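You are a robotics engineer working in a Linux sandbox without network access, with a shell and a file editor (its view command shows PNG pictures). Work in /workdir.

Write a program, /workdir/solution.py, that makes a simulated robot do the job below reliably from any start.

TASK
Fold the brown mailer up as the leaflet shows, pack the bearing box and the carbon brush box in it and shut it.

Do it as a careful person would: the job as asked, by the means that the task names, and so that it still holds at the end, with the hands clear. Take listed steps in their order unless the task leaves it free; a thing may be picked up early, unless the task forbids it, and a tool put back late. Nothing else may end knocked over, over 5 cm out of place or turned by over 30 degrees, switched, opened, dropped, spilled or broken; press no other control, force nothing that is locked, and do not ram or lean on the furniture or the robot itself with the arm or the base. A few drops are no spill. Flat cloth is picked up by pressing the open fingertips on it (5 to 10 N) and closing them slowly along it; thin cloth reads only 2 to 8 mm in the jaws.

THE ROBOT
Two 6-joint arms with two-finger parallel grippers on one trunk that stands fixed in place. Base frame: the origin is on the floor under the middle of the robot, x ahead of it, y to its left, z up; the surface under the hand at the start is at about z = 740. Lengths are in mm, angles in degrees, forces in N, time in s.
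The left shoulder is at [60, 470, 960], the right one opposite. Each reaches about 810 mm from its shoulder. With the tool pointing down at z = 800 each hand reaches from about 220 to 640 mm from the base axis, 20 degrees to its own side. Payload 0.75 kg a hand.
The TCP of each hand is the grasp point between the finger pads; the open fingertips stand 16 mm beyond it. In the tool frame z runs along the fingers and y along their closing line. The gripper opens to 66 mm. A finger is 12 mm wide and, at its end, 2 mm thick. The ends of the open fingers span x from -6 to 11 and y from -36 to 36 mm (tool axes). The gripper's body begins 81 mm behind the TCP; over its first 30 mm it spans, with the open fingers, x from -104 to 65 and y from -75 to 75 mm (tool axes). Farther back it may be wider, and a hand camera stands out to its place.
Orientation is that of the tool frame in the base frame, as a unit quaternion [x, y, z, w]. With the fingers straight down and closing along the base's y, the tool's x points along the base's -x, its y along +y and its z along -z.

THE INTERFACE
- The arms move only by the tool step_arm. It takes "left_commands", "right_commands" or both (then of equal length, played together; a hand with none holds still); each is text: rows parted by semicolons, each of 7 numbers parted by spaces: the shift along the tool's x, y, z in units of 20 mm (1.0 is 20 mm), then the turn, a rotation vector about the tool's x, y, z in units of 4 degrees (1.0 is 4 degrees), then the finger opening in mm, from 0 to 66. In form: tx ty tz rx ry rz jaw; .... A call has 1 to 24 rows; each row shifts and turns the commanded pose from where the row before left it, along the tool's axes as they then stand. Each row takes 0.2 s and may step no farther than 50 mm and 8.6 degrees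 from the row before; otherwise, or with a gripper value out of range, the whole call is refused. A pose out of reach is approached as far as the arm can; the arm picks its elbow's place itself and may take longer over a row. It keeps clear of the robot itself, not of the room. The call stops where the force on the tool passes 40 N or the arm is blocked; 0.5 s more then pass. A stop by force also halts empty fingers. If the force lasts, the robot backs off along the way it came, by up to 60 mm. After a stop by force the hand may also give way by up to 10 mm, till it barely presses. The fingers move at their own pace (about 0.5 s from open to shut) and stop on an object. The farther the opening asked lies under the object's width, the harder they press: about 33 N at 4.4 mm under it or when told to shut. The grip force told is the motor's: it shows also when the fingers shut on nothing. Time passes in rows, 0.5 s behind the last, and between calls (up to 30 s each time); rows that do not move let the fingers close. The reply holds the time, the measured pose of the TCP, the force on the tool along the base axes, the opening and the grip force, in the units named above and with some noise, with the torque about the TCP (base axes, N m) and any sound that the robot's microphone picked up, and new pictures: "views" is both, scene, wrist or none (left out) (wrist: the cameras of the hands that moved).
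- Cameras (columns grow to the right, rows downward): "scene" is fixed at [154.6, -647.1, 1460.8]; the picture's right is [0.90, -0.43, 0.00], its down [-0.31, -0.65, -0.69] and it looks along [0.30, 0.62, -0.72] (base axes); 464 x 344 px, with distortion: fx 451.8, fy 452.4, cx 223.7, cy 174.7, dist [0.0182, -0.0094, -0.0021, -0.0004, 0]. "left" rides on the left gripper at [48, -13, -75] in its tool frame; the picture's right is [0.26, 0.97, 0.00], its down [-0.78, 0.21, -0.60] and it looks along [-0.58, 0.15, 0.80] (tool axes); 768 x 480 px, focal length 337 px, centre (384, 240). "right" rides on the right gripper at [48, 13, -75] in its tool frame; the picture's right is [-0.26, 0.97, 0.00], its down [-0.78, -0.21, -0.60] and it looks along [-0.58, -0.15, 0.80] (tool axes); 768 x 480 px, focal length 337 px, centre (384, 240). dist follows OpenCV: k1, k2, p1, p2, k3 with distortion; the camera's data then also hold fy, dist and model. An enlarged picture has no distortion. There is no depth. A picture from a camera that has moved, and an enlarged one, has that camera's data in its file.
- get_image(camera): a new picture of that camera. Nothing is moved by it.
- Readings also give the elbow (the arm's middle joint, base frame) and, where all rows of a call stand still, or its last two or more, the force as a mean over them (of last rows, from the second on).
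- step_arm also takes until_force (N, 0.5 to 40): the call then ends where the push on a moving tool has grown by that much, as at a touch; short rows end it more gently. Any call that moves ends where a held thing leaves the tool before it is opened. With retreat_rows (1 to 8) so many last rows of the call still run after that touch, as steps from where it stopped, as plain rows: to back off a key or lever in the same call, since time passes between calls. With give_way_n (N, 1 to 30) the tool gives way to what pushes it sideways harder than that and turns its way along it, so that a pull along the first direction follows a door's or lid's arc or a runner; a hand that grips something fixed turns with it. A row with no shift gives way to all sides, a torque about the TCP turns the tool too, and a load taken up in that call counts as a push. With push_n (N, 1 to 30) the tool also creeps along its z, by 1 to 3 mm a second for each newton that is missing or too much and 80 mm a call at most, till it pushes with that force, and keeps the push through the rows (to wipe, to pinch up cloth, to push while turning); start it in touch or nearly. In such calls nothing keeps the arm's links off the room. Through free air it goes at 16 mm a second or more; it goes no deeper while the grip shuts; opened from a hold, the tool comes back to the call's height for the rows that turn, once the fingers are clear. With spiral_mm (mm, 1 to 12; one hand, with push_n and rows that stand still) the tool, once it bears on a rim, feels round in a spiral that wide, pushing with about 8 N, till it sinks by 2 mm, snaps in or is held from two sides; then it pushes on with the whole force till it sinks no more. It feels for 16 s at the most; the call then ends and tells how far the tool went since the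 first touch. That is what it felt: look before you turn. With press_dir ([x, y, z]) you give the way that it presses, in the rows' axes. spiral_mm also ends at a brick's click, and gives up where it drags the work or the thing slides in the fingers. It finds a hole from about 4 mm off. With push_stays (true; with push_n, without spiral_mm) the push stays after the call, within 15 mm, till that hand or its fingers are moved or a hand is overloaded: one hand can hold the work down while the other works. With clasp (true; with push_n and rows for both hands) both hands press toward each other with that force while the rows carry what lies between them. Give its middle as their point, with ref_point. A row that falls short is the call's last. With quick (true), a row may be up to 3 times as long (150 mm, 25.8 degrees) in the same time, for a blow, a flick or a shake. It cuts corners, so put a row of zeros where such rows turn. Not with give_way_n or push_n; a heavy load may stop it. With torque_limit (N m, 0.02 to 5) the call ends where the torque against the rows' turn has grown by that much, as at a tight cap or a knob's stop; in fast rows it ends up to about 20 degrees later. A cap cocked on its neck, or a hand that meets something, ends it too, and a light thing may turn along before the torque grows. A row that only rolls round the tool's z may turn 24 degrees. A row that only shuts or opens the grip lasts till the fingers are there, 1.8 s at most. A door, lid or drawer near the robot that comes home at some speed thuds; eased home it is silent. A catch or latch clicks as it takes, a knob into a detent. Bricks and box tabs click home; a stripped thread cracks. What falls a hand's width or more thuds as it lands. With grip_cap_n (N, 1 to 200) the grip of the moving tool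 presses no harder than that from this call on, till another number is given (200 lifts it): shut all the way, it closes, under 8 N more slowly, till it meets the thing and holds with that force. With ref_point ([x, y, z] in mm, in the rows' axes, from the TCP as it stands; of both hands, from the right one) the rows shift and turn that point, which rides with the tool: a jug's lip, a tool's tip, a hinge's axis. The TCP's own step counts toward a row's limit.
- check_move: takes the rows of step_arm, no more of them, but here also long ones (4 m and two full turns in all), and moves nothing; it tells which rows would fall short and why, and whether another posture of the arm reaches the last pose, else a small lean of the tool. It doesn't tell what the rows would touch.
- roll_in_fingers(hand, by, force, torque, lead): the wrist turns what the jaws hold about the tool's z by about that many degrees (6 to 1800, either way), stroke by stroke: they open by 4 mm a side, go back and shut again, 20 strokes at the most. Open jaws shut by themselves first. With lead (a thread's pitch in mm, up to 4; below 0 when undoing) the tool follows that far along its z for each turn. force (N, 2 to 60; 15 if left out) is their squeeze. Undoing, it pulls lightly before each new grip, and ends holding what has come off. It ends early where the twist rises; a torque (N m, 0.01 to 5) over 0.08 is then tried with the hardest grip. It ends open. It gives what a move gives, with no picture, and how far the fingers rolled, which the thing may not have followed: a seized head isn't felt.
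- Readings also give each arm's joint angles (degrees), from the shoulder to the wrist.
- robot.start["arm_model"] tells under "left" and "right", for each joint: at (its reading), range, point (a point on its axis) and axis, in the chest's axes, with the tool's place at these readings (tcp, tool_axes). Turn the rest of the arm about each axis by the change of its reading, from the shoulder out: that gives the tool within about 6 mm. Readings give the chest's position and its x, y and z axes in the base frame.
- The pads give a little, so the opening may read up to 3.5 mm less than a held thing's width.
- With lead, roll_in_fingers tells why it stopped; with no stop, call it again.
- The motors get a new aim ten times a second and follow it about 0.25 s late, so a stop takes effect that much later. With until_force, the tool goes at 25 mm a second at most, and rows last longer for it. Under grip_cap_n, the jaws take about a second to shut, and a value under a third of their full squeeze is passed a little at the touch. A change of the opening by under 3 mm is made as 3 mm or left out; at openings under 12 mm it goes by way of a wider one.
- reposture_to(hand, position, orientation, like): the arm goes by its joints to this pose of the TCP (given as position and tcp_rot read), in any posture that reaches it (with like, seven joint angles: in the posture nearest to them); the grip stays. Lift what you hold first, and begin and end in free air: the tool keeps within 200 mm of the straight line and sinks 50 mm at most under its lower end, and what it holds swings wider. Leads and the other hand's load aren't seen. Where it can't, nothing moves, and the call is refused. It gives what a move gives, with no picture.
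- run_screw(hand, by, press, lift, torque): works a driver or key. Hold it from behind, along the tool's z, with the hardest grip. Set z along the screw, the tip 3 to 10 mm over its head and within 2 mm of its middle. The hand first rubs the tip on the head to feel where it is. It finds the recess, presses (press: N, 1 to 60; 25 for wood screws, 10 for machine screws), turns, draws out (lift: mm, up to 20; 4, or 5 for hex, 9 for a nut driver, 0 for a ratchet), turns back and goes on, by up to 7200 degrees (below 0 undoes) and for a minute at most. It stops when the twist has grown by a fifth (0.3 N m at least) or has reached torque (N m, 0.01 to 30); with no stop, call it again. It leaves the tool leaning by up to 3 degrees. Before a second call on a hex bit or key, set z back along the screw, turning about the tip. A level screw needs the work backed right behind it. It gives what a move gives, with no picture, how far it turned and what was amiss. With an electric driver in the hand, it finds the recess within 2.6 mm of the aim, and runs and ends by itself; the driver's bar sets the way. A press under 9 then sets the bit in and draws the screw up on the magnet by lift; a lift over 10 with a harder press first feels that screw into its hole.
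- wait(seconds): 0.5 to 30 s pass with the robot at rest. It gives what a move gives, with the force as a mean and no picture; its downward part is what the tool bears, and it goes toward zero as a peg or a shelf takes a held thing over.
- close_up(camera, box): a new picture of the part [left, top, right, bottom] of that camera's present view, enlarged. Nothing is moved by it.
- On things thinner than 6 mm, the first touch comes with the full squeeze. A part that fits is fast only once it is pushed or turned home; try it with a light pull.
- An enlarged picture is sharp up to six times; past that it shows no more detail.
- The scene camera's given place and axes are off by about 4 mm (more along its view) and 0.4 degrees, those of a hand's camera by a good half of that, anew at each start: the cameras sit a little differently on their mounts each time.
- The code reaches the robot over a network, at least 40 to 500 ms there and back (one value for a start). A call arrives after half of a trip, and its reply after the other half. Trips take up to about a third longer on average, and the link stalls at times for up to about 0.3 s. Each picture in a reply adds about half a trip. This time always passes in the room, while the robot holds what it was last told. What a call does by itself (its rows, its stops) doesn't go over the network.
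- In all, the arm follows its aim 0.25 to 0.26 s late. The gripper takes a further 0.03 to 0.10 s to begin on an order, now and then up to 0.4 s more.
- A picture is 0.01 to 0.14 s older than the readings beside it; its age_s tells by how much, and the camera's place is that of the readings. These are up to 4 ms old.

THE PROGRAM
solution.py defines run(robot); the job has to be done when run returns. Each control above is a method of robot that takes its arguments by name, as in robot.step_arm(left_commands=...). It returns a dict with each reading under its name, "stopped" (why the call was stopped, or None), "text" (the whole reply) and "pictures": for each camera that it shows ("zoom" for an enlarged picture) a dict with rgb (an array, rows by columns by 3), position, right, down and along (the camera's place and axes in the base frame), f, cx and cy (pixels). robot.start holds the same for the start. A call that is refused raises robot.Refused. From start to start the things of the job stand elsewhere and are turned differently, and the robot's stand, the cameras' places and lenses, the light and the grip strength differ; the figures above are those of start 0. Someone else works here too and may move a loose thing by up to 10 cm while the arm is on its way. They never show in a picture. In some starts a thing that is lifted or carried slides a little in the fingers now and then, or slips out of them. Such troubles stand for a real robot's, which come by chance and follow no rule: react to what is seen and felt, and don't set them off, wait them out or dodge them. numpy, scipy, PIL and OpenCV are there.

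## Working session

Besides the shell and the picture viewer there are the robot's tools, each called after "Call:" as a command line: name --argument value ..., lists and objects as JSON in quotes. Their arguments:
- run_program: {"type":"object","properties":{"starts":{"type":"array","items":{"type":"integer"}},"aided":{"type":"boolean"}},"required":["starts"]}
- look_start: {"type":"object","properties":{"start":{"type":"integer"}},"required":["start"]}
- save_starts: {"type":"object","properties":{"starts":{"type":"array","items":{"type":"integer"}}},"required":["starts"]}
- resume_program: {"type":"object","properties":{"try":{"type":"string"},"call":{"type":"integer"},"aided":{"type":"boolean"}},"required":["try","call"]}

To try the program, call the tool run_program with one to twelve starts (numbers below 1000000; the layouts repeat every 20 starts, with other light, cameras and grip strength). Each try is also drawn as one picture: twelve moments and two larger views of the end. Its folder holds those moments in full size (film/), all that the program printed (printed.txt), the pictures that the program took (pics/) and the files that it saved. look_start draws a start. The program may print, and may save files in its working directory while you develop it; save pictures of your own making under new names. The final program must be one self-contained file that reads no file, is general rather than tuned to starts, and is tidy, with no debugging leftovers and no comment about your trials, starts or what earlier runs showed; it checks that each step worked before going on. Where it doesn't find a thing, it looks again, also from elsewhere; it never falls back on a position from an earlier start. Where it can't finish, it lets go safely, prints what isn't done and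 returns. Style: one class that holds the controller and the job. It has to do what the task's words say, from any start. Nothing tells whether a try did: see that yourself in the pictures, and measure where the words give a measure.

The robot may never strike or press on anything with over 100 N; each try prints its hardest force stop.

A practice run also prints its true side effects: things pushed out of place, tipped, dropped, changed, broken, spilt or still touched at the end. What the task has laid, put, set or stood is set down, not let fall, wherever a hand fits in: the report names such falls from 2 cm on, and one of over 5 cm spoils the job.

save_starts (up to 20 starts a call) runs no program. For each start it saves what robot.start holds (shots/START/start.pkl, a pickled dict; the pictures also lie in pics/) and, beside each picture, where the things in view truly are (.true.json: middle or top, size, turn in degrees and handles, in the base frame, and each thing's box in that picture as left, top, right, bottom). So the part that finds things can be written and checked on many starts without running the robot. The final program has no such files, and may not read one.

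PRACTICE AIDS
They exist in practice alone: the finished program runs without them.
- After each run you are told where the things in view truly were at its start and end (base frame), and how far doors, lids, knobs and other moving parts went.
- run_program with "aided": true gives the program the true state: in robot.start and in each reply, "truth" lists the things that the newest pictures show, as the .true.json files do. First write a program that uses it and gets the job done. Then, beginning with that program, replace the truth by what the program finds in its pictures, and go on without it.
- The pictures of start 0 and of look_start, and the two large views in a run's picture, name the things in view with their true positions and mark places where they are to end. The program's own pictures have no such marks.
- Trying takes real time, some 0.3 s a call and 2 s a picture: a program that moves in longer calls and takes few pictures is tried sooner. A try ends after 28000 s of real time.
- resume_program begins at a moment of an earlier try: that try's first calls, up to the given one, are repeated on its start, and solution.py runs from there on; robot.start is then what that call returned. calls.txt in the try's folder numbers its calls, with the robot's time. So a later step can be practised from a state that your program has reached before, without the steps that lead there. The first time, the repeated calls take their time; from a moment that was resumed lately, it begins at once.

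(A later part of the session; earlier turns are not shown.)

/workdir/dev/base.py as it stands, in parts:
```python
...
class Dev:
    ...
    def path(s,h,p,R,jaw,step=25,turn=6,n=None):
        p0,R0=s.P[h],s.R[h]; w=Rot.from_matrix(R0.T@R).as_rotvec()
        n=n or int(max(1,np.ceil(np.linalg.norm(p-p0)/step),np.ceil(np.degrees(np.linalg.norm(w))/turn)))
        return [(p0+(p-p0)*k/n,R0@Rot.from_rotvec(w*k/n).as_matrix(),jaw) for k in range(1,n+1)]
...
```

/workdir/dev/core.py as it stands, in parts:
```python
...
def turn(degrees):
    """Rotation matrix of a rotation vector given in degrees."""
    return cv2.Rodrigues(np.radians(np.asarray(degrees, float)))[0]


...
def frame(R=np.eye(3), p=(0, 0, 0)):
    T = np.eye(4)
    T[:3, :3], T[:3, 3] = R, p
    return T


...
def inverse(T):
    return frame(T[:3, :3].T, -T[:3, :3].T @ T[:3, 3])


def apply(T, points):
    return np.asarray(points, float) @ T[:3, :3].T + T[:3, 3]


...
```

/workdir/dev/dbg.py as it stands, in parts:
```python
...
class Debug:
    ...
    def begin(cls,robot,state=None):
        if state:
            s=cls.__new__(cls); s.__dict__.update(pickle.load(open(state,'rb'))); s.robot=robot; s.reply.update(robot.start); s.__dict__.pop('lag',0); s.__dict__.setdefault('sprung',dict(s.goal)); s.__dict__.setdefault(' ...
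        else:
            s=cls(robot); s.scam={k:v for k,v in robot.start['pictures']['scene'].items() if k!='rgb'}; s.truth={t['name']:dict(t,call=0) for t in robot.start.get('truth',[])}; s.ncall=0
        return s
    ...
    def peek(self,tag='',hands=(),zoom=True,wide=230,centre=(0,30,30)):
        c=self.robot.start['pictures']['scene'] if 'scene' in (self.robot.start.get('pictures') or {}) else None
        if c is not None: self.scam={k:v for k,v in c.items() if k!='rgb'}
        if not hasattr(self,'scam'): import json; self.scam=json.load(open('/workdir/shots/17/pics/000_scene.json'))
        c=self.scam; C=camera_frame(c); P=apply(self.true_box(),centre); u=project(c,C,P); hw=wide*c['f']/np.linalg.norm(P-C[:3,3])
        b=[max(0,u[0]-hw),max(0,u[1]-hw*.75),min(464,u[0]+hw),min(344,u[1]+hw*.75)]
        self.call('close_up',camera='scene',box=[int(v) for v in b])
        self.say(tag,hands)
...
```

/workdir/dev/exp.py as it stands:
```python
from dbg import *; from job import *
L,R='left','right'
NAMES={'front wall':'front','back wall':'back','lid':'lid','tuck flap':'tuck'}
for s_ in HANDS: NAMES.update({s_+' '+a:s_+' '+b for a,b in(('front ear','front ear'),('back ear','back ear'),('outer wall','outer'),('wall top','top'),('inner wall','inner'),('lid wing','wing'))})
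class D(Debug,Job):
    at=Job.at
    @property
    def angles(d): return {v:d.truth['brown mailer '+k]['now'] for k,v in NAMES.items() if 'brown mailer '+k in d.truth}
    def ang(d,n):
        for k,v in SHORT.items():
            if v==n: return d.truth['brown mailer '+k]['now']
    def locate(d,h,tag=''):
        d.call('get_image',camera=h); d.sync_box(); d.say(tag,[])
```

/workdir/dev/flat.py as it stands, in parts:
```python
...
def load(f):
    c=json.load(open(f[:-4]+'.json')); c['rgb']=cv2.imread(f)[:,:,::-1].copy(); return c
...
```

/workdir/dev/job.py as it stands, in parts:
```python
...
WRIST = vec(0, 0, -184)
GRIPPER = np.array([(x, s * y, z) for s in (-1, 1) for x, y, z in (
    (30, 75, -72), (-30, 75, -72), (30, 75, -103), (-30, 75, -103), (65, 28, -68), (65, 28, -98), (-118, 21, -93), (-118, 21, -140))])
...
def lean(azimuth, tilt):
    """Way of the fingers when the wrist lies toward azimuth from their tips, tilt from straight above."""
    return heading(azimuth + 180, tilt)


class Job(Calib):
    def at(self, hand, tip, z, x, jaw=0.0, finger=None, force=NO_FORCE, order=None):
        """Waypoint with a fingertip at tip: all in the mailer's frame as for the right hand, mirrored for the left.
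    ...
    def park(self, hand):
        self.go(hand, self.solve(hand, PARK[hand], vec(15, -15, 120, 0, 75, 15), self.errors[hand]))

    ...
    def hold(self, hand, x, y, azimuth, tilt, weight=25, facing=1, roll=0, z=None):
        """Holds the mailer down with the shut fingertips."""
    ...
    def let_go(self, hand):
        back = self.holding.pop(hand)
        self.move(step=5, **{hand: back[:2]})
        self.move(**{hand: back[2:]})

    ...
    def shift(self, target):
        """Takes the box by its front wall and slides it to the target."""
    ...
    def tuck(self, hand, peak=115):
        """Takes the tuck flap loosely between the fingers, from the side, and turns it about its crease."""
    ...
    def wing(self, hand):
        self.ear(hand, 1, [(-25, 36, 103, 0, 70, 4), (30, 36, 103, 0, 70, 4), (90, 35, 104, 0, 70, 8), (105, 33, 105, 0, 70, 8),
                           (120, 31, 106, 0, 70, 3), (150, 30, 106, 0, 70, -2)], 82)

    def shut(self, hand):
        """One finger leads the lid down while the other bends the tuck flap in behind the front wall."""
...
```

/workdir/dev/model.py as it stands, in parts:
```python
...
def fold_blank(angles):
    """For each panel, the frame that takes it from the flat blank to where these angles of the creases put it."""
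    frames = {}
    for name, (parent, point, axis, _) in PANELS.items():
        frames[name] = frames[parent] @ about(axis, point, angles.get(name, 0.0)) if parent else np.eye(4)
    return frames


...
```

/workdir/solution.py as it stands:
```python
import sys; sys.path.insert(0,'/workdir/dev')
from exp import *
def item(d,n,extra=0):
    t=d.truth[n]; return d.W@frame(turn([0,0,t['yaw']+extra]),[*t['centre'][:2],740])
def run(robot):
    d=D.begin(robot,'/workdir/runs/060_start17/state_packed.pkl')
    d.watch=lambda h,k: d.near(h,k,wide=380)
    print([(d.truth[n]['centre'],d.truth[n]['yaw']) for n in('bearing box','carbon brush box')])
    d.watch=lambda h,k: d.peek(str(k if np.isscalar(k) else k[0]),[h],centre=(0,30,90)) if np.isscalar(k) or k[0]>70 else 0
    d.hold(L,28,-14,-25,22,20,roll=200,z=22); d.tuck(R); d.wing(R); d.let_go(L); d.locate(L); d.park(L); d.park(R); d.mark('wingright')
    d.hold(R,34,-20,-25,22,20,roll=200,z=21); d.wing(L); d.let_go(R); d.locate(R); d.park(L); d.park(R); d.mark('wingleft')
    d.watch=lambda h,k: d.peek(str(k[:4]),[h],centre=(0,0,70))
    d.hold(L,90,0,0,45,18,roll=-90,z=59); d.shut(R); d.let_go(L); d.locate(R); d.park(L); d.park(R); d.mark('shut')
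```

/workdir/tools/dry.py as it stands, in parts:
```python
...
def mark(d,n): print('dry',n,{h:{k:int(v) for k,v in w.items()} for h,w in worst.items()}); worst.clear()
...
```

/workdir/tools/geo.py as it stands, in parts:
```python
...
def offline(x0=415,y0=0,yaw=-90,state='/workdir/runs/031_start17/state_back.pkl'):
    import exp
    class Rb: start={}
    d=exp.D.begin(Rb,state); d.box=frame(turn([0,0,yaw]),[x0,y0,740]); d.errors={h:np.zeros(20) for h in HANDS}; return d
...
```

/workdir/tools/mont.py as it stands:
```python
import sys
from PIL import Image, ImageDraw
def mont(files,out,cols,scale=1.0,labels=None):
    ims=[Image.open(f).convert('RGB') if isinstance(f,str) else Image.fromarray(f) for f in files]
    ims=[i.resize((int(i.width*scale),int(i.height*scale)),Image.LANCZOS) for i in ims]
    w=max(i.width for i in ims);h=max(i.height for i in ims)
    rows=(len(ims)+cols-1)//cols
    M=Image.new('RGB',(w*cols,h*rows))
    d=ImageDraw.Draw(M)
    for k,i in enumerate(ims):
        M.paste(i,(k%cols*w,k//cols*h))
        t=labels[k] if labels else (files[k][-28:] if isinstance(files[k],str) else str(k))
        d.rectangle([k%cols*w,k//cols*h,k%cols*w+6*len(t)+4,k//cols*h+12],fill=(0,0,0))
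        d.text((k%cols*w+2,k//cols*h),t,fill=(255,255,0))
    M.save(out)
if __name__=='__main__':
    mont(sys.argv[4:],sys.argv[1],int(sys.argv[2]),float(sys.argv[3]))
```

```bash
cd /workdir && cat tools/geo.py tools/dry.py tools/v.py tools/log.py; ls runs | tail -8; ls shots | head -30
```

```text
import sys,pickle; sys.path[:0]=['/workdir/dev','/workdir/tools']
from job import *
np.set_printoptions(suppress=True,precision=1,linewidth=200)
def hexa(lo,hi,step):
    """surface points of a solid between two rectangles (x0,x1,y0,y1,z)"""
    lo,hi=np.array(lo,float),np.array(hi,float); P=[]
    n=max(1,int(abs(hi[4]-lo[4])/step))
    for k in range(n+1):
        x0,x1,y0,y1,z=lo+(hi-lo)*k/n
        xs=np.linspace(x0,x1,int((x1-x0)/step)+2); ys=np.linspace(y0,y1,int((y1-y0)/step)+2)
        P+=[(x,y,z) for i,x in enumerate(xs) for j,y in enumerate(ys) if k in(0,n) or i in(0,len(xs)-1) or j in(0,len(ys)-1)]
    return np.array(P)
SEC=[(-.5,10,0,1.7,16),(-4,12,.9,5.8,6),(-10,17,2.2,12,-10),(-18,23,4,21,-30),(-27,29,5,26,-50),(-27,29,5,30,-72)]
FT=hexa(SEC[0],SEC[1],1.5); FF=np.concatenate([hexa(a,b,2.5) for a,b in zip(SEC[1:],SEC[2:])])
def box(x0,x1,y0,y1,z0,z1,step=5): return hexa((x0,x1,y0,y1,z0),(x0,x1,y0,y1,z1),step)
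BODY=dict(rail=box(-30,30,-75,75,-72,-103),cam=box(38,65,-28,28,-68,-98),d405=np.r_[box(-118,-60,-21,21,-93,-140),box(-60,-30,-15,15,-90,-125)],wrist=box(-35,35,-38,38,-103,-215,8))
def parts(jaw):
    d=dict(BODY); o=vec(0,jaw/2,0)
    d['tip']=np.r_[FT+o,(FT+o)*[1,-1,1]]; d['fing']=np.r_[FF+o,(FF+o)*[1,-1,1]]
    return d
DF={}
for n,(_,_,_,c) in PANELS.items():
    I=np.ones((1400,1400),np.uint8); cv2.fillPoly(I,[np.round(c[:,:2]*2+700).astype(np.int32)],0); DF[n]=cv2.distanceTransform(I,cv2.DIST_L2,5)/2
def sh(n): return ''.join(w[0] for w in n.split()) if ' ' in n else n
def clear(T,jaw,angles,box=None):
    """T: tool in box frame"""
    F=fold_blank(angles); out={}
    for k,P in parts(jaw).items():
        W=apply(T,P); out[k,'table']=W[:,2].min()
        if box is not None: out[k,'stand']=np.hypot(np.maximum(apply(box,W)[:,0]-178,0),np.maximum(W[:,2]-93,0)).min()-15
        for n,G in F.items():
            q=apply(inverse(G),W); u=np.clip(np.round(q[:,:2]*2+700).astype(int),0,1399)
            out[k,sh(n)]=np.hypot(DF[n][u[:,1],u[:,0]],np.abs(q[:,2]-1.5)).min()-1.5
    return out
def between_hands(A,ja,B,jb):
    from scipy.spatial import cKDTree
    a=apply(A,np.concatenate(list(parts(ja).values()))[::3]); b=apply(B,np.concatenate(list(parts(jb).values()))[::3]); return cKDTree(a).query(b)[0].min()
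def text(c,lim=8): return ' '.join(f'{a}-{b}:{v:.0f}' for (a,b),v in sorted(c.items(),key=lambda e:e[1]) if v<lim and not(a in('tip','fing') and b in('table','floor') and v>1))
def offline(x0=415,y0=0,yaw=-90,state='/workdir/runs/031_start17/state_back.pkl'):
    import exp
    class Rb: start={}
    d=exp.D.begin(Rb,state); d.box=frame(turn([0,0,yaw]),[x0,y0,740]); d.errors={h:np.zeros(20) for h in HANDS}; return d
def report(d,hand,path,angles,other=None,lim=8,tags=None):
    try: q=d.posture(hand,path)
    except Failed as e: print(e); q=None
    B=inverse(d.box)
    for i,(T,jaw,_) in enumerate(path):
        a=angles[i] if isinstance(angles,list) else angles
        s=''
        if q is not None:
            q=d.solve(hand,T,q); w=apply(T,[0,0,-184]); s=f"q{q.round().astype(int)} R{np.hypot(w[0]-60,abs(w[1]+SIDE[hand]*470)):.0f}"
        if other is not None: s+=f" hands{between_hands(T,jaw,*other[:2]):.0f}"
        print(tags[i] if tags else i,s,text(clear(B@T,jaw,a,d.box),lim))
def draw(items,views=((0,90),(90,90),(-50,55)),size=420,scale=1.0,centre=(40,0,80)):
    """items: list of (angles,[(T in box frame,jaw),...]) -> view/g.png ; one row per view"""
    rows=[]
    for az,t in views:
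        R=aim(heading(az+180,t),y=-EZ); row=[]
        for angles,hands in items:
            I=np.full((size,size,3),255,np.uint8); pr=lambda P:((P-centre)@R)
            pts=[];cols=[]
            for n,G in fold_blank(angles).items():
                c=pr(apply(G,PANELS[n][3])); cv2.polylines(I,[np.round(c[:,:2]*scale+size/2).astype(np.int32)],True,(0,90,190),1,cv2.LINE_AA)
            for k,(T,jaw) in enumerate(hands):
                for n,P in parts(jaw).items():
                    u=np.round(pr(apply(T,P))[:,:2]*scale+size/2).astype(int); u=u[(u.min(1)>=0)&(u.max(1)<size)]; I[u[:,1],u[:,0]]=(0,0,0) if k==0 else (0,140,0)
            row.append(I)
        rows.append(np.hstack(row))
    cv2.imwrite('/workdir/view/g.png',np.vstack(rows))

# ---- fast scoring
CO=dict(rail=box(-30,30,-75,75,-72,-103,12),cam=box(38,65,-28,28,-68,-98,11),d405=np.r_[box(-118,-60,-21,21,-93,-140,12),box(-60,-30,-15,15,-90,-125,12)],wrist=box(-35,35,-38,38,-103,-215,16))
COB=np.concatenate(list(CO.values())); COF=np.concatenate([hexa(a,b,7) for a,b in zip(SEC[2:],SEC[3:])])
def room(T,jaw,angles,skip=(),fingers=True):
    """least clearance of the body (and upper fingers) from the panels and the table; T in box frame"""
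    P=COB
    if fingers: o=vec(0,jaw/2,0); P=np.r_[COB,COF+o,(COF+o)*[1,-1,1]]
    W=apply(T,P); best=W[:,2].min(); who='table'
    for n,G in fold_blank(angles).items():
        if n=='floor': continue
        q=apply(inverse(G),W[:len(COB)] if n in skip else W); u=np.clip(np.round(q[:,:2]*2+700).astype(int),0,1399)
        v=np.hypot(DF[n][u[:,1],u[:,0]],q[:,2]-1.5).min()-1.5
        if v<best: best,who=v,sh(n)
    return best,who
def comfort(d,hand,T):
    """margins in mm-like units: reach, stand, wrist singularity"""
    w=apply(T,[0,0,-184]); S=d.model[hand]['points'][0]; r=np.hypot(*(w-S)[:2]); body=apply(T,COB)
    stand=np.maximum(body[:,0]-178,body[:,2]-833).min()-16
    q=None
    for roll,spin in((0,0),(60,-120),(-60,120),(80,0),(-80,0),(0,130),(0,-130)):
        q=d.solve(hand,T,vec(45,25,100,roll,60,spin))
        if q is not None: break
    return dict(reach=(560-r)/2,stand=stand,sing=-50 if q is None else abs(q[4])-8)
def elbow_dir(d,hand,T):
    w=apply(T,[0,0,-184]); P=d.model[hand]['points']; S=P[1]; a=np.linalg.norm(P[2]-P[1]); b=np.linalg.norm(P[4]-P[2]); v=w-S; L=np.linalg.norm(v)
    if L>a+b-1: return unit(v)
    u=v/L; up=unit(EZ-u*u[2]); x=(a*a-b*b+L*L)/(2*L); return unit(w-(S+u*x+up*np.sqrt(max(0,a*a-x*x))))
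def quick(d,hand,T):
    w=apply(T,[0,0,-184]); S=d.model[hand]['points'][0]; r=np.hypot(*(w-S)[:2]); body=apply(T,COB)
    return dict(reach=(570-r)/2,stand=np.maximum(body[:,0]-178,body[:,2]-833).min()-16,sing=np.degrees(np.arccos(np.clip(elbow_dir(d,hand,T)@T[:3,2],-1,1)))-8)
def score(d,hand,make,angles,poses,skip=(),other=None):
    """make() -> waypoint for d.box ; returns (margin, what)"""
    best=(99,'')
    for k,(x,y,yaw) in enumerate(poses):
        d.box=frame(turn([0,0,yaw]),[x,y,740]); T,jaw,_=make()
        if k==0: best=min(best,room(inverse(d.box)@T,jaw,angles,skip))
        best=min(best,min((v,n) for n,v in quick(d,hand,T).items()))
    return best
def climb(f,x,spread,n=500,seed=0):
    """f(x)-> list of (margin,name); maximises a soft minimum"""
    rng=np.random.default_rng(seed); x=np.array(x,float); spread=np.array(spread,float)
    def val(x):
        s=f(x); v=np.array([a for a,_ in s]); return -3*np.log(np.exp(-v/3).sum()),s
    b,s=val(x)
    for i in range(n):
        y=x+spread*rng.normal(size=len(x))*(rng.random(len(x))<.5)*rng.choice([1,.4,.15]); v,t=val(y)
        if v>b: x,b,s=y,v,t
    return x.round().astype(int).tolist(),[(round(v),n) for v,n in s]
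POSES=[(380,-15,-74),(395,20,-82),(380,20,-74),(395,-15,-82)]
def cloud(T,jaw):
    o=vec(0,jaw/2,0); return apply(T,np.r_[COB,COF+o,(COF+o)*[1,-1,1]])
def apart(A,B):
    from scipy.spatial import cKDTree
    return cKDTree(A).query(B[::2])[0].min()
def wrist_angles(d,hand,T):
    f=elbow_dir(d,hand,T); n=unit(np.cross(EZ,f)); z=T[:3,2]; a=unit(np.cross(f,z)); s=SIDE[hand]
    sa=lambda u,v,ax:np.degrees(np.arctan2(np.cross(u,v)@ax,u@v))
    return vec(s*sa(n,a,f),np.degrees(np.arccos(f@z)),s*sa(a,T[:3,1],z))
def limits(d,hand,makes,poses=POSES):
    """joint-range margin of a whole path, best wrist branch, worst box pose"""
    worst=99
    for x,y,yaw in poses:
        d.box=frame(turn([0,0,yaw]),[x,y,740]); Q=np.array([wrist_angles(d,hand,m()[0]) for m in makes])
        Q[:,[0,2]]=np.unwrap(Q[:,[0,2]],period=360,axis=0); best=-99
        for flip in(0,180):
            m=min(max(172-np.abs(Q[:,j]+flip+k).max() for k in(-720,-360,0,360)) for j in(0,2)); m=min(m,(100 if flip else 122)-Q[:,1].max())
            best=max(best,m)
        worst=min(worst,best)
    return worst+8,'limit'
"""runs solution.py with a robot that does exactly as told: finds reach errors before a real try"""
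import sys,os,runpy,io,contextlib; import time; sys.path[:0]=['/workdir/dev','/workdir/tools']; os.makedirs('/tmp/dry',exist_ok=True); os.chdir('/tmp/dry')
import exp; from exp import *
worst={}
def note(d,h,q):
    w=worst.setdefault(h,dict(q5=99,q6=0,q4=0,strain=-99)); w['q5']=min(w['q5'],abs(q[4])); w['q6']=max(w['q6'],abs(q[5])); w['q4']=max(w['q4'],abs(q[3]))
    w['strain']=max(w['strain'],d.strain(h,[(d.chain(h,q,d.errors[h])[0],0,0)]))
import geo
def arm(d,h):
    q=d.goal[h]; T=d.chain(h,q,d.errors[h])[0]; w=apply(T,WRIST); f=geo.elbow_dir(d,h,T); a=unit(np.cross(f,EZ)); b=np.cross(f,a)
    return np.r_[geo.cloud(T,max(0,d.jaw[h])),[w-f*t+38*(a*np.cos(k)+b*np.sin(k)) for t in range(0,240,20) for k in np.arange(0,6.28,.52)]]
def play(d,tracks,views='none',carrying=0,**o):
    for h,rows in tracks.items():
        for q,jaw,f in rows: d.order(h,q,f); note(d,h,q)
        d.jaw[h]=jaw; worst[h]['apart']=min(worst[h].get('apart',999),geo.apart(arm(d,'left'),arm(d,'right'))); d.reply[h+'_force']=-f; d.reply[h+'_grip_width']=jaw+4; d.reply[h+'_finger_force']=8
def swing(d,h,q): d.order(h,q,NO_FORCE); note(d,h,q)
D.play=play; D.swing=swing; D.joints=lambda d,h:d.goal[h]
for n in('peek','locate','near','settle','call','say'): setattr(D,n,lambda *a,**k:None)
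def mark(d,n): print('dry',n,{h:{k:int(v) for k,v in w.items()} for h,w in worst.items()}); worst.clear()
D.mark=mark
class Rb: start={}
runpy.run_path('/workdir/solution.py')['run'](Rb)
import sys,glob; sys.path.insert(0,'tools')
from mont import mont
# v.py [run index from end or name] [kind] [cols] [scale] [from] [to] [stride]
a=sys.argv[1:]+[None]*8
run=sorted(glob.glob('runs/*'),key=lambda r:int(r[5:8]))[-int(a[0] or 1)] if not (a[0] or '').startswith('runs') else a[0]
fs=sorted(f for k in (a[1] or 'zoom').split(',') for f in glob.glob(f'{run}/my/*{k}.png'))
fs=[f for f in fs if int(a[4] or 0)<=int(f.split('/')[-1][:4])<=int(a[5] or 9999)][::int(a[6] or 1)]
mont(fs,'view/m.png',int(a[2] or 4),float(a[3] or 1),[f.split('/')[-1][:-4] for f in fs]); print(run,len(fs))
import sys,glob,pickle; sys.path.insert(0,'dev')
import numpy as np
from core import *
np.set_printoptions(suppress=True,precision=1,linewidth=200)
a=sys.argv[1:]+[None]*5
run=sorted(glob.glob('runs/*'),key=lambda r:int(r[5:8]))[-int(a[0] or 1)] if not (a[0] or '').startswith('runs') else a[0]
f=open(run+'/log.pkl','rb')
while 1:
    try: e=pickle.load(f)
    except EOFError: break
    if not int(a[2] or 0)<=e['n']<=int(a[3] or 9999) or e['name'] in('get_image','close_up'): continue
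    r=e['reply']; s=f"{e['n']} {e['name'][:4]} t{r.get('time_s')}"
    for h in HANDS:
        if h[0] in (a[1] or 'lr'):
            s+=f" | rows{len(e['args'].get(h+'_commands','').split(';'))} p{np.array(r[h+'_position'])} c-p{e['command'][h][:3,3]-r[h+'_position']} F{np.array(r[h+'_force']).round()} w{r[h+'_grip_width']} f{r[h+'_finger_force']}"
    print(s,r.get('stopped') or '')
055_start17
056_start17
057_start17
058_start17
059_start17
060_start17
061_start17
062_start17
0
1
10
11
12
13
14
15
16
17
18
19
2
3
4
5
6
7
8
9
```

```bash
cd /workdir && cat > solution.py <<'EOF'
import sys; sys.path.insert(0,'/workdir/dev')
from exp import *
def run(robot):
    d=D.begin(robot,'/workdir/runs/060_start17/state_packed.pkl')
    target=frame(turn([0,0,-88]),[387,5,740])
    h=d.shift(target); d.locate(h); d.park(h)
    if 'dry' in sys.argv[0]: d.box=target
    d.watch=lambda h,k: d.peek(str(k if np.isscalar(k) else k[0]),[h],centre=(0,30,90)) if np.isscalar(k) else 0
    d.hold(L,33,0,-90,25,25,roll=181,z=22); d.tuck(R); d.wing(R); d.let_go(L); d.locate(L); d.park(L); d.park(R); d.mark('wingright')
    d.hold(R,33,0,-90,25,25,roll=181,z=21); d.wing(L); d.let_go(R); d.locate(R); d.park(L); d.park(R); d.mark('wingleft')
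    d.watch=lambda h,k: d.peek(str(k[:4]),[h],centre=(0,0,70))
    d.hold(L,90,0,0,45,18,roll=-90,z=59); d.shut(R); d.let_go(L); d.locate(R); d.park(L); d.park(R); d.peek('end'); d.mark('shut')
EOF
python tools/dry.py
```

```text
go right 2 11 [28. 28. 28.]
go right 2 2 [28. 17. 28.]
go left 2 12 [28. 28. 28.]
go right 2 4 [28. 28. 28.]
go left 2 12 [28. 28. 28.]
dry wingright {'right': {'q5': 49, 'q6': 136, 'q4': 96, 'strain': -39, 'apart': 34}, 'left': {'q5': 46, 'q6': 105, 'q4': 35, 'strain': -14, 'apart': 114}}
go right 2 17 [28. 28. 28.]
go right 2 17 [28. 28. 28.]
dry wingleft {'right': {'q5': 44, 'q6': 108, 'q4': 34, 'strain': -15, 'apart': 114}, 'left': {'q5': 54, 'q6': 142, 'q4': 101, 'strain': -99, 'apart': 34}}
go right 2 1 [28. 28. 28.]
dry shut {'left': {'q5': 34, 'q6': 29, 'q4': 75, 'strain': -99, 'apart': 64}, 'right': {'q5': 29, 'q6': 52, 'q4': 63, 'strain': 27, 'apart': 25}}
```

```bash
cd /workdir && cat > /tmp/a.py <<'EOF'
import sys; sys.path[:0]=['/workdir/dev','/workdir/tools']
from geo import *
d=offline(387,5,-88,'/workdir/runs/060_start17/state_packed.pkl')
hand='right'
def pose(lid, behind, tilt, jaw, gap=0, back=0, down=0):
    F = fold_blank({"back": 89, "lid": lid})["lid"]
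    z = turn(EX * tilt) @ lean(0, np.interp(lid, (0, 54), (28, 15)))
    return d.at(hand, apply(F, [5, 221.1 - behind, -gap]), z, EX, jaw, EY, vec(0, back, -down))
keys = [(0, 12, 0, 34, 44, 0, 0), (25, 26, 0, 34, 31, -2, 0), (50, 34, 0, 34, 22, -1, 1), (55, 11, 2, 34, 1, 0, 2),
        (56, 17, 16, 34, 0, 2, 2), (56, 22, 27, 29, 0, 5, 2), (65, 22, 34, 29, 0, 5, 2), (73, 22, 39, 29, 0, 5, 3),
        (76, 22, 22, 52, 0, 0, 4), (84, 24, 5, 56, 0, 0, 5), (92, 25, 0, 56, 0, 0, 7),(92, 25, 0, 56, 90, 0, 0)]
for k in keys:
    T=pose(*k)[0]; w=apply(T,WRIST); b=apply(T,GRIPPER)
    print(k, 'reach',round(np.linalg.norm((w-d.model[hand]['points'][0])[:2])),'stand',round(np.maximum(b[:,0]-178,b[:,2]-833).min()), apply(inverse(d.box)@T,TIP))
EOF
python /tmp/a.py
```

```text
(0, 12, 0, 34, 44, 0, 0) reach 567 stand 222 [  5.   87.7 153.3]
(25, 26, 0, 34, 31, -2, 0) reach 543 stand 170 [  5.   36.2 146.1]
(50, 34, 0, 34, 22, -1, 1) reach 533 stand 133 [  5.   -1.  123.9]
(55, 11, 2, 34, 1, 0, 2) reach 509 stand 99 [  5.  -37.7 116. ]
(56, 17, 16, 34, 0, 2, 2) reach 485 stand 83 [  5.  -33.7 106.2]
(56, 22, 27, 29, 0, 5, 2) reach 471 stand 71 [  5.  -26.2 101.5]
(65, 22, 34, 29, 0, 5, 2) reach 458 stand 56 [  5.  -32.5  88.2]
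(73, 22, 39, 29, 0, 5, 3) reach 451 stand 36 [  5.  -36.5  76. ]
(76, 22, 22, 52, 0, 0, 4) reach 466 stand 51 [  5.  -50.7  71. ]
(84, 24, 5, 56, 0, 0, 5) reach 493 stand 71 [  5.  -55.   66.1]
(92, 25, 0, 56, 0, 0, 7) reach 502 stand 79 [  5.  -54.9  56.7]
(92, 25, 0, 56, 90, 0, 0) reach 502 stand 127 [  5.  -56.5 146.7]
```

```bash
cd /workdir && sed -i 's/keys = \[(0, 12, 0, 34, 44, 0, 0), (25, 26, 0, 34, 31, -2, 0)/keys = [(0, 12, 10, 34, 46, 0, 0), (25, 26, 4, 34, 31, -2, 0)/' dev/job.py && python tools/dry.py | tail -1
```

```text
dry shut {'left': {'q5': 34, 'q6': 29, 'q4': 75, 'strain': -99, 'apart': 64}, 'right': {'q5': 29, 'q6': 55, 'q4': 63, 'strain': 5, 'apart': 25}}
```

Call:
resume_program --try "060_start17" --call 519 --aided true

```text
start 17: the program ran to its end; ended at 1069 s after 110 calls; force stops 0; side effects: none; picture: runs/063_start17/film.png
truly, at the start (base frame, mm): brown mailer middle [345.0, 23.0, 741.0], turned -87.0 degrees; bearing box middle [443.0, 352.0, 749.0], turned 171.0 degrees; brown mailer inside top [349.0, 24.0, 743.0], turned -87.0 degrees; carbon brush box middle [431.0, -275.0, 748.0], turned 22.0 degrees; brown mailer right outer wall middle [352.0, -97.0, 741.0], turned to -0.0 degrees (shut 90.0, open 0.0); brown mailer right wall top middle [354.0, -128.0, 741.0], turned to 0.0 degrees (shut 90.0, open 0.0); brown mailer right inner wall middle [356.0, -159.0, 741.0], turned to 0.0 degrees (shut 90.0, open 0.0); brown mailer right front ear middle [269.0, -96.0, 741.0], turned to -0.0 degrees (shut 90.0, open 0.0); brown mailer right back ear middle [434.0, -86.0, 741.0], turned to 0.0 degrees (shut 90.0, open 0.0); brown mailer front wall middle [262.0, 19.0, 741.0], turned to 0.0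 degrees (shut 90.0, open 0.0); brown mailer back wall middle [429.0, 28.0, 741.0], turned to -0.0 degrees (shut 90.0, open 0.0); brown mailer left inner wall middle [335.0, 205.0, 741.0], turned to 0.0 degrees (shut 90.0, open 0.0); brown mailer right lid wing middle [518.0, -69.0, 741.0], turned to 0.0 degrees (shut 90.0, open 0.0); brown mailer left wall top middle [337.0, 175.0, 741.0], turned to 0.0 degrees (shut 90.0, open 0.0); brown mailer left back ear middle [421.0, 143.0, 741.0], turned to 0.0 degrees (shut 90.0, open 0.0); brown mailer left outer wall middle [338.0, 144.0, 741.0], turned to -0.0 degrees (shut 90.0, open 0.0)
truly, at the end (base frame, mm): brown mailer middle [389.0, 10.0, 741.0], turned -88.0 degrees; bearing box middle [385.0, 41.0, 752.0], turned -87.0 degrees; brown mailer inside top [393.0, 10.0, 743.0], turned -88.0 degrees; carbon brush box middle [393.0, -27.0, 751.0], turned 3.0 degrees; black plug middle [310.0, -368.0, 770.0], turned -90.0 degrees; green plug middle [348.0, -368.0, 770.0], turned -90.0 degrees; brown plug middle [386.0, -368.0, 770.0], turned -90.0 degrees; blue plug middle [424.0, -368.0, 770.0], turned -90.0 degrees; folded work shorts middle [412.0, 587.0, 764.0], turned -89.0 degrees; folded work shorts middle [403.0, 582.0, 748.0], turned -91.0 degrees; brown mailer left wall top middle [386.0, 100.0, 797.0], turned to 87.3 degrees (shut 90.0, open 0.0); brown mailer left outer wall middle [386.0, 103.0, 769.0], turned to 89.5 degrees (shut 90.0, open 0.0); brown mailer right wall top middle [393.0, -80.0, 796.0], turned to 93.1 degrees (shut 90.0, open 0.0); brown mailer left inner wall middle [386.0, 96.0, 770.0], turned to 92.0 degrees (shut 90.0, open 0.0); brown mailer right outer wall middle [393.0,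 -83.0, 769.0], turned to 89.5 degrees (shut 90.0, open 0.0); brown mailer right inner wall middle [393.0, -76.0, 769.0], turned to 86.2 degrees (shut 90.0, open 0.0)
truly, parts that move: brown mailer right outer wall turns from 90 (shut) to 0 (open) degrees: -0 at the start, -0 to 89.5 on the way, 89.5 at the end; brown mailer right wall top turns from 90 (shut) to 0 (open) degrees: 0 at the start, 0 to 93.5 on the way, 93.1 at the end; brown mailer right inner wall turns from 90 (shut) to 0 (open) degrees: 0 at the start, 0 to 86.2 on the way, 86.2 at the end; brown mailer right front ear turns from 90 (shut) to 0 (open) degrees: -0 at the start, -0 to -0 on the way, -0 at the end; brown mailer right back ear turns from 90 (shut) to 0 (open) degrees: 0 at the start, 0 to 0 on the way, 0 at the end; brown mailer front wall turns from 90 (shut) to 0 (open) degrees: 0 at the start, 0 to 90 on the way, 89.3 at the end; brown mailer back wall turns from 90 (shut) to 0 (open) degrees: -0 at the start, -0 to 91.4 on the way, 91.1 at the end; brown mailer left inner wall turns from 90 (shut) to 0 (open) degrees: 0 at the start, 0 to 92.1 on the way, 92 at the end
go right 2 11 [28. 28. 28.]
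531   box[391, 8, 741]-88 
go right 2 11 [28. 28. 28.]
go left 2 12 [28. 28. 28.]
go right 2 4 [28. 28. 28.]
562 0 rw90 rt93 T52 box[390, 8, 741]-88  r:(57,18,105) F(-2,4,-3) w64/0
566   box[391, 8, 741]-88 
go left 2 11 [28. 28. 28.]
MARK wingright call 569
go right 2 3 [28. 27. 28.]
585 0 lw87 box[390, 7, 741]-88  l:(-57,17,106) F(3,4,-3) w64/1
589  L1 box[391, 8, 741]-88 
go right 2 3 [28. 28. 28.]
MARK wingleft call 592
600 (25, 26, 4, 34) B91 L23 box[390, 9, 743]-88 tilt1  r:(6,55,145) F(-6,8,-1) w34/0
602 (50, 34, 0, 34) L46 box[389, 9, 742]-88  r:(6,18,126) F(4,-1,0) w34/0
604 (55, 11, 2, 34) L52 T63 box[389, 9, 742]-88  r:(7,-20,115) F(-6,4,1) w34/0
606 (56, 17, 16, 34) L54 T94 box[389, 9, 741]-88  r:(6,-16,112) F(-4,-0,2) w34/1
608 (56, 22, 27, 29) B89 L52 T120 box[389, 9, 741]-88  r:(6,-9,112) F(-5,-2,2) w30/1
610 (65, 22, 34, 29) L60 T122 box[390, 10, 741]-88  r:(7,-16,100) F(-2,-2,5) w30/2
612 (73, 22, 39, 29) L69 box[390, 10, 741]-88  r:(7,-20,89) F(-2,-2,5) w30/4
614 (76, 22, 22, 52) L74 T102 box[390, 10, 741]-88  r:(9,-24,80) F(4,-0,3) w52/2
616 (84, 24, 5, 56) lw89 L83 T96 box[390, 10, 741]-88  r:(8,-26,67) F(5,-2,3) w56/1
618 (92, 25, 0, 56) L91 T88 box[389, 10, 741]-88  r:(8,-27,56) F(6,-4,6) w55/0
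621 (92, 25, 0, 56)  box[389, 10, 741]-88  r:(7,-26,71) F(0,-1,-2) w55/0
623 (92, 25, 0, 56) B91 box[389, 10, 741]-88  r:(5,-29,146) F(1,1,-2) w55/0
626   box[389, 10, 741]-88 
629 end  box[389, 10, 741]-88 
MARK shut call 629
```

```bash
cd /workdir && python tools/v.py 1 zoom 4 0.6
```

```text
runs/063_start17 15
```

View /workdir/view/m.png

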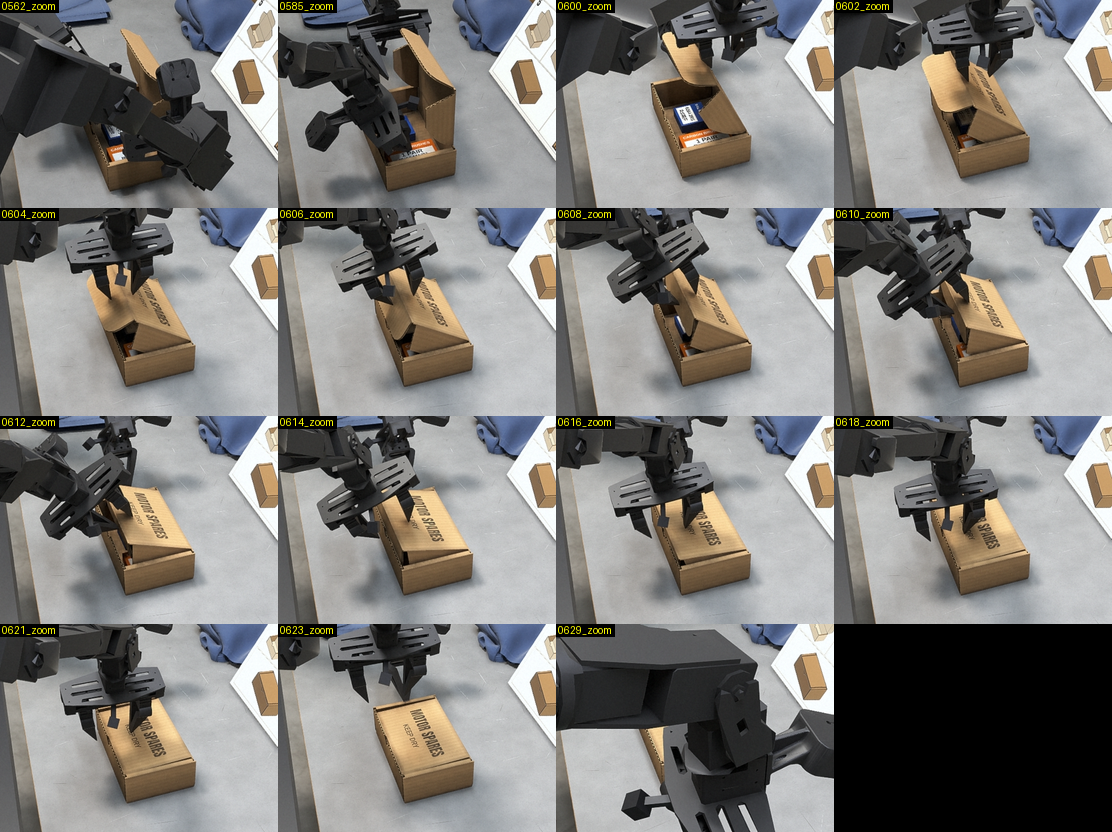

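```bash
cd /workdir
cp dev/job.py dev/job_063.py
ls -l --time-style=full-iso runs/063_start17 | head
python - <<'EOF'
import json,glob,numpy as np
for s in range(20):
    T={}
    for f in glob.glob(f'shots/{s}/pics/*.true.json'):
        j=json.load(open(f))
        for t in (j if isinstance(j,list) else j.get('things',j)): T[t['name']]=t
    def g(n):
        t=T.get(n); return '-' if t is None else f"({t['centre'][0]:.0f},{t['centre'][1]:.0f},{t.get('yaw',0):.0f})"
    print(s,'M',g('brown mailer'),'bear',g('bearing box'),'brush',g('carbon brush box'),'plug',g('black plug'),'|',[ (n,[int(v) for v in t['centre']]) for n,t in T.items() if 'mailer' not in n and 'box' not in n and 'plug' not in n][:4])
EOF
```

```text
total 1704
-rw-r--r-- 1 agent agent   13398 1970-01-01 00:00:00.000000000 +0000 calls.txt
drwxr-xr-x 2 agent agent    4096 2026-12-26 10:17:50.347709848 +0000 film
-rw-r--r-- 1 agent agent 1010741 1970-01-01 00:00:00.000000000 +0000 film.png
-rw-r--r-- 1 agent agent  609951 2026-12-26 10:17:20.583708760 +0000 log.pkl
drwxr-xr-x 2 agent agent    4096 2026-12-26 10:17:20.587708760 +0000 my
drwxr-xr-x 2 agent agent    4096 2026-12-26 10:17:20.576476187 +0000 pics
-rw-r--r-- 1 agent agent    1491 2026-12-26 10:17:20.592973556 +0000 printed.txt
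-rw-r--r-- 1 agent agent     843 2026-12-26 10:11:35.586146050 +0000 solution.py
-rw-r--r-- 1 agent agent   24233 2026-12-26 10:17:20.592973556 +0000 state_shut.pkl
0 M (357,-37,-59) bear (464,227,65) brush (345,-319,-41) plug - | []
1 M (355,30,-120) bear (456,352,-76) brush (340,-280,112) plug - | []
2 M (340,-144,-105) bear (415,164,-87) brush (417,-440,177) plug - | []
3 M (400,-139,-92) bear (515,159,-105) brush (510,-423,-62) plug - | []
4 M (352,74,-85) bear (453,258,11) brush (388,-243,-110) plug - | []
5 M (391,-26,-36) bear (456,246,41) brush (425,-269,4) plug - | []
6 M (355,-75,0) bear (468,196,5) brush (343,-415,30) plug - | []
7 M (359,-31,-83) bear (389,297,-65) brush (466,-324,-35) plug (310,-418,-90) | []
8 M (344,108,-94) bear (465,312,37) brush (395,-195,63) plug - | []
9 M (353,-64,-18) bear (469,237,121) brush (370,-366,-179) plug - | []
10 M (342,-133,-92) bear (445,123,-57) brush (337,-419,-52) plug (310,-568,-90) | []
11 M (352,-30,-73) bear (464,250,117) brush (446,-288,40) plug - | []
12 M (344,71,-79) bear (450,339,-111) brush (397,-240,-171) plug - | []
13 M (361,-115,-3) bear (454,205,38) brush (432,-329,-31) plug (310,-518,-90) | []
14 M (346,-102,-85) bear (364,146,-176) brush (430,-388,-22) plug - | []
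15 M (341,-11,-90) bear (386,259,-69) brush (439,-284,115) plug - | []
16 M (341,-44,-72) bear (415,191,-134) brush (347,-306,-176) plug - | []
17 M (345,23,-87) bear (443,352,171) brush (431,-275,22) plug - | []
18 M (348,139,-93) bear (470,332,39) brush (353,-198,93) plug - | []
19 M (344,12,-86) bear (393,255,-58) brush (459,-254,-146) plug - | []
```

```bash
cd /workdir && python - <<'EOF'
import sys; sys.path.insert(0,'tools')
from mont import mont
fs=[f'shots/{s}/pics/000_scene.png' for s in range(20)]
mont(fs,'view/m.png',5,0.8,[str(s) for s in range(20)])
EOF
```

```text
(no output)
```

View /workdir/view/m.png

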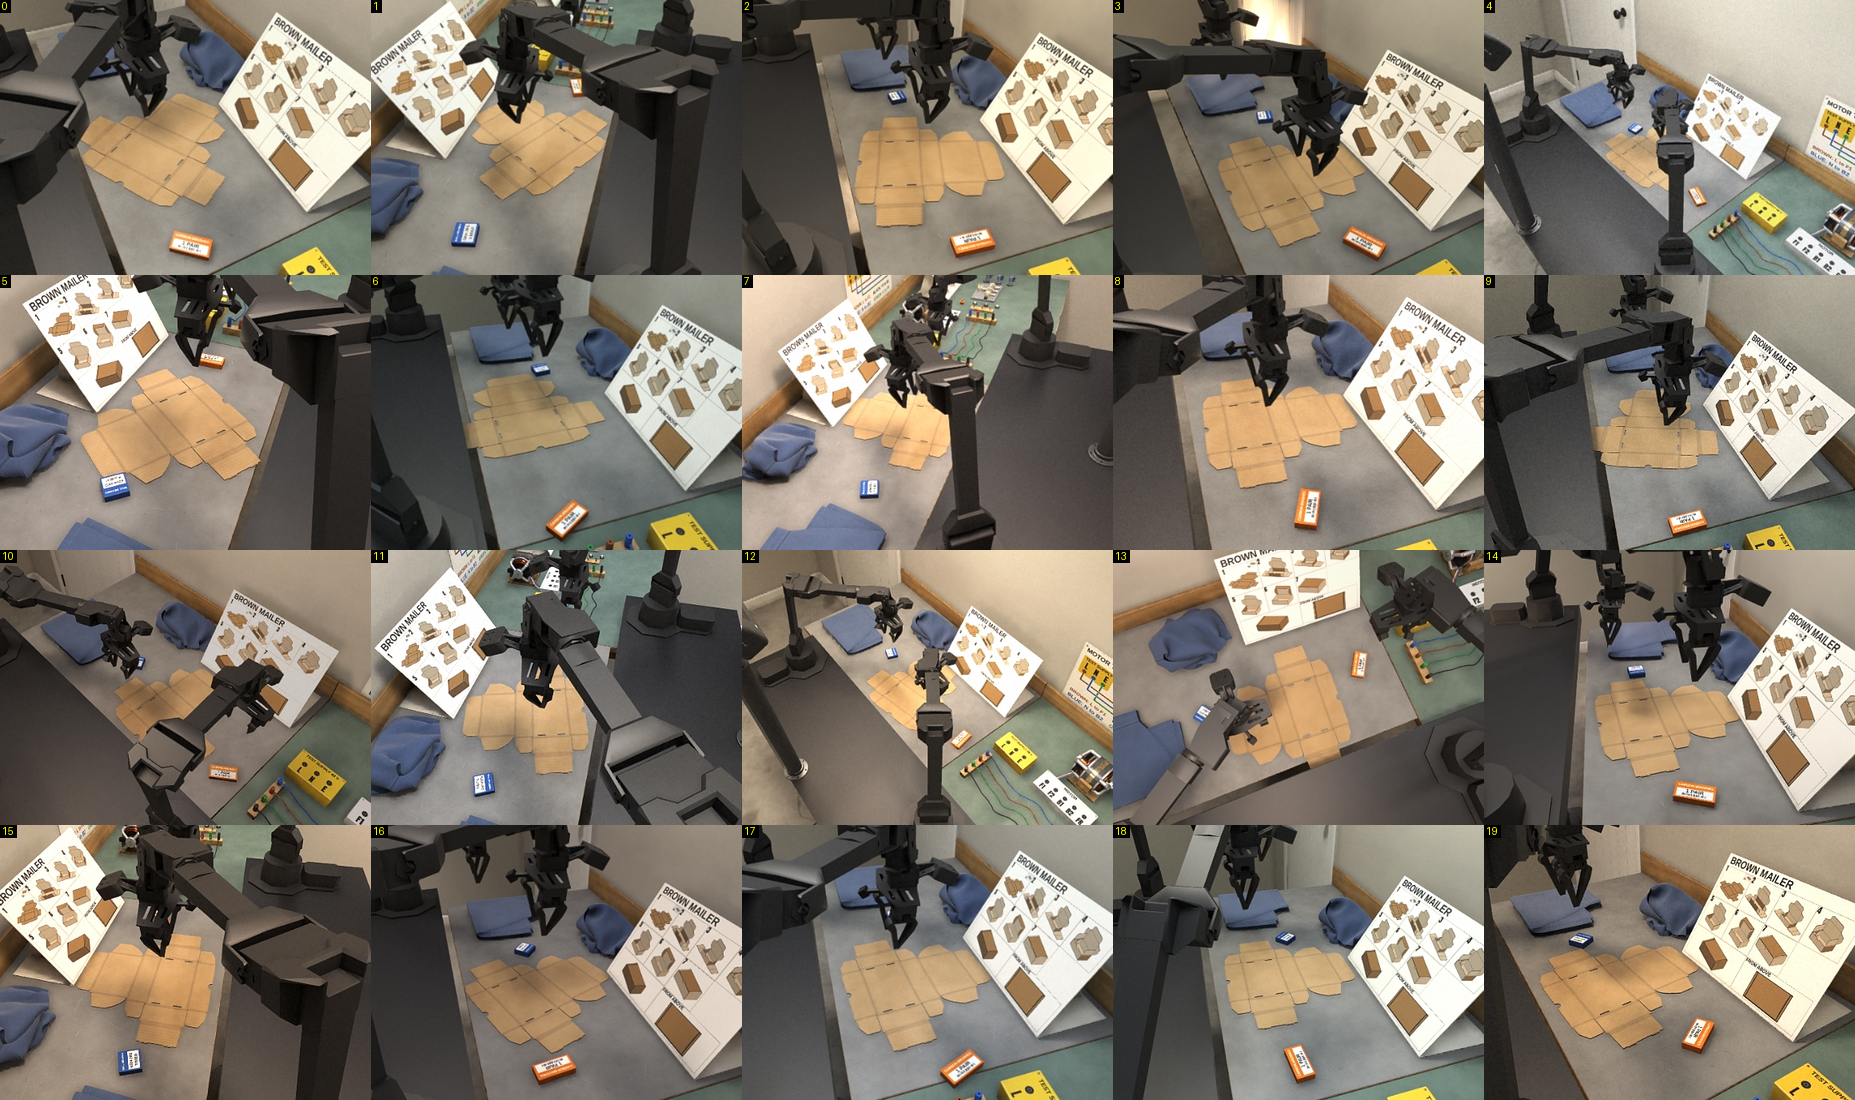

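```bash
cd /workdir && python - <<'EOF'
import os,glob,pickle
for r in sorted(glob.glob('runs/*'))[-28:]+sorted(glob.glob('runs/*'))[:12]:
    try:
        t0=os.path.getmtime(r+'/solution.py'); t1=os.path.getmtime(r+'/printed.txt')
        E=[];f=open(r+'/log.pkl','rb')
        while 1:
            try:E.append(pickle.load(f))
            except EOFError:break
        ts=[e['reply'].get('time_s') for e in E if e['reply'].get('time_s')]
        print(r,'real',round(t1-t0),'calls',E[0]['n'],E[-1]['n'],'sim',round(ts[-1]-ts[0]),'pics',len(glob.glob(r+'/my/*.png')))
    except Exception as e: print(r,e)
EOF
```

```text
runs/036_start17 real 33 calls 43 60 sim 28 pics 0
runs/037_start17 real 73 calls 43 81 sim 62 pics 1
runs/038_start17 real 406 calls 1 311 sim 486 pics 21
runs/039_start17 real 202 calls 41 147 sim 143 pics 42
runs/040_start17 real 124 calls 41 114 sim 117 pics 5
runs/041_start17 real 44 calls 41 68 sim 28 pics 12
runs/042_start17 real 331 calls 41 142 sim 169 pics 6
runs/043_start17 real 596 calls 41 208 sim 261 pics 8
runs/044_start17 real 494 calls 209 216 sim 13 pics 0
runs/045_start17 real 200 calls 209 292 sim 117 pics 29
runs/046_start17 real 119 calls 293 298 sim 7 pics 0
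runs/047_start17 real 122 calls 293 369 sim 110 pics 26
runs/048_start17 real 196 calls 370 374 sim 6 pics 0
runs/049_start17 real 149 calls 370 417 sim 67 pics 17
runs/050_start17 real 177 calls 370 414 sim 75 pics 16
runs/051_start17 real 41 calls 209 222 sim 22 pics 1
runs/052_start17 real 228 calls 209 290 sim 124 pics 19
runs/053_start17 real 411 calls 209 260 sim 243 pics 17
runs/054_start17 real 400 calls 209 358 sim 277 pics 22
runs/055_start17 real 396 calls 240 370 sim 238 pics 22
runs/056_start17 real 422 calls 240 400 sim 300 pics 23
runs/057_start17 real 410 calls 364 407 sim 68 pics 13
runs/058_start17 real 248 calls 408 467 sim 89 pics 15
runs/059_start17 real 176 calls 468 506 sim 60 pics 5
runs/060_start17 real 201 calls 478 536 sim 103 pics 8
runs/061_start17 real 409 calls 520 622 sim 182 pics 27
runs/062_start17 real 223 calls 520 590 sim 135 pics 14
runs/063_start17 real 345 calls 520 629 sim 205 pics 19
runs/002_start0 [Errno 2] No such file or directory: 'runs/002_start0/log.pkl'
runs/003_start13 [Errno 2] No such file or directory: 'runs/003_start13/log.pkl'
runs/004_start15 'reply'
runs/004_start2 'reply'
runs/004_start7 'reply'
runs/005_start13 'reply'
runs/006_start15 real 164 calls 1 71 sim 89 pics 13
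runs/007_start15 real 194 calls 42 83 sim 45 pics 17
runs/008_start15 real 187 calls 42 78 sim 70 pics 18
runs/009_start15 real 387 calls 79 109 sim 81 pics 15
runs/010_start17 real 166 calls 1 74 sim 104 pics 23
runs/011_start15 real 0 calls 1 47 sim 92 pics 0
```

```bash
cd /workdir && for r in runs/004_start*; do ls -l --time-style=full-iso $r | awk '{print $7,$9}' | tr '\n' ' '; echo; ls -l --time-style=full-iso $r/pics | sed -n '2p;$p' | awk '{print $7,$9}'; tail -1 $r/calls.txt | cut -c1-100; done; nproc; ps aux --sort=-%cpu | head -5 | cut -c1-200
```

```text
  00:00:00.000000000 calls.txt 04:40:57.078971069 film 00:00:00.000000000 film.png 04:40:45.931631101 log.pkl 04:40:42.058917612 pics 04:40:42.070970521 printed.txt 04:37:59.435239625 solution.py 
00:00:00.000000000 000_left.json
00:00:00.000000000 056_right.png
41 110.8 s step_arm
  00:00:00.000000000 calls.txt 04:40:38.938970406 film 00:00:00.000000000 film.png 04:40:27.410353775 log.pkl 04:40:24.305540090 pics 04:40:24.318969872 printed.txt 04:37:57.154231291 solution.py 
00:00:00.000000000 000_left.json
00:00:00.000000000 054_right.png
41 101.2 s step_arm
  00:00:00.000000000 calls.txt 04:41:13.366971665 film 00:00:00.000000000 film.png 04:41:01.520416052 log.pkl 04:40:56.071420047 pics 04:40:56.086971033 printed.txt 04:37:58.010060390 solution.py 
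00:00:00.000000000 000_left.json
00:00:00.000000000 057_right.png
41 132.6 s step_arm
2
USER       PID %CPU %MEM    VSZ   RSS TTY      STAT START   TIME COMMAND
root      5705  0.2  0.0      0     0 ?        I    09:44   0:05 [kdamond.0]
root         1  0.2  0.3  65332 13340 ?        S<Ll 04:25   0:51 /process_api --firecracker-init --addr 0.0.0.0:2024 --max-ws-buffer-size 32768 --block-local-connections --log-vsock-port 5002 --contro
root      5048  0.0  0.0      0     0 ?        I    08:50   0:00 [kworker/0:1-events]
```

```bash
cd /workdir && python - <<'EOF'
import sys; sys.path.insert(0,'tools')
from mont import mont
fs=[f'shots/{s}/pics/000_{h}.png' for s in (0,2,4,6,8,10,13,18) for h in('left','right')]
mont(fs,'view/m.png',4,0.55,[f[6:].replace('/pics/000','') for f in fs])
EOF
```

```text
(no output)
```

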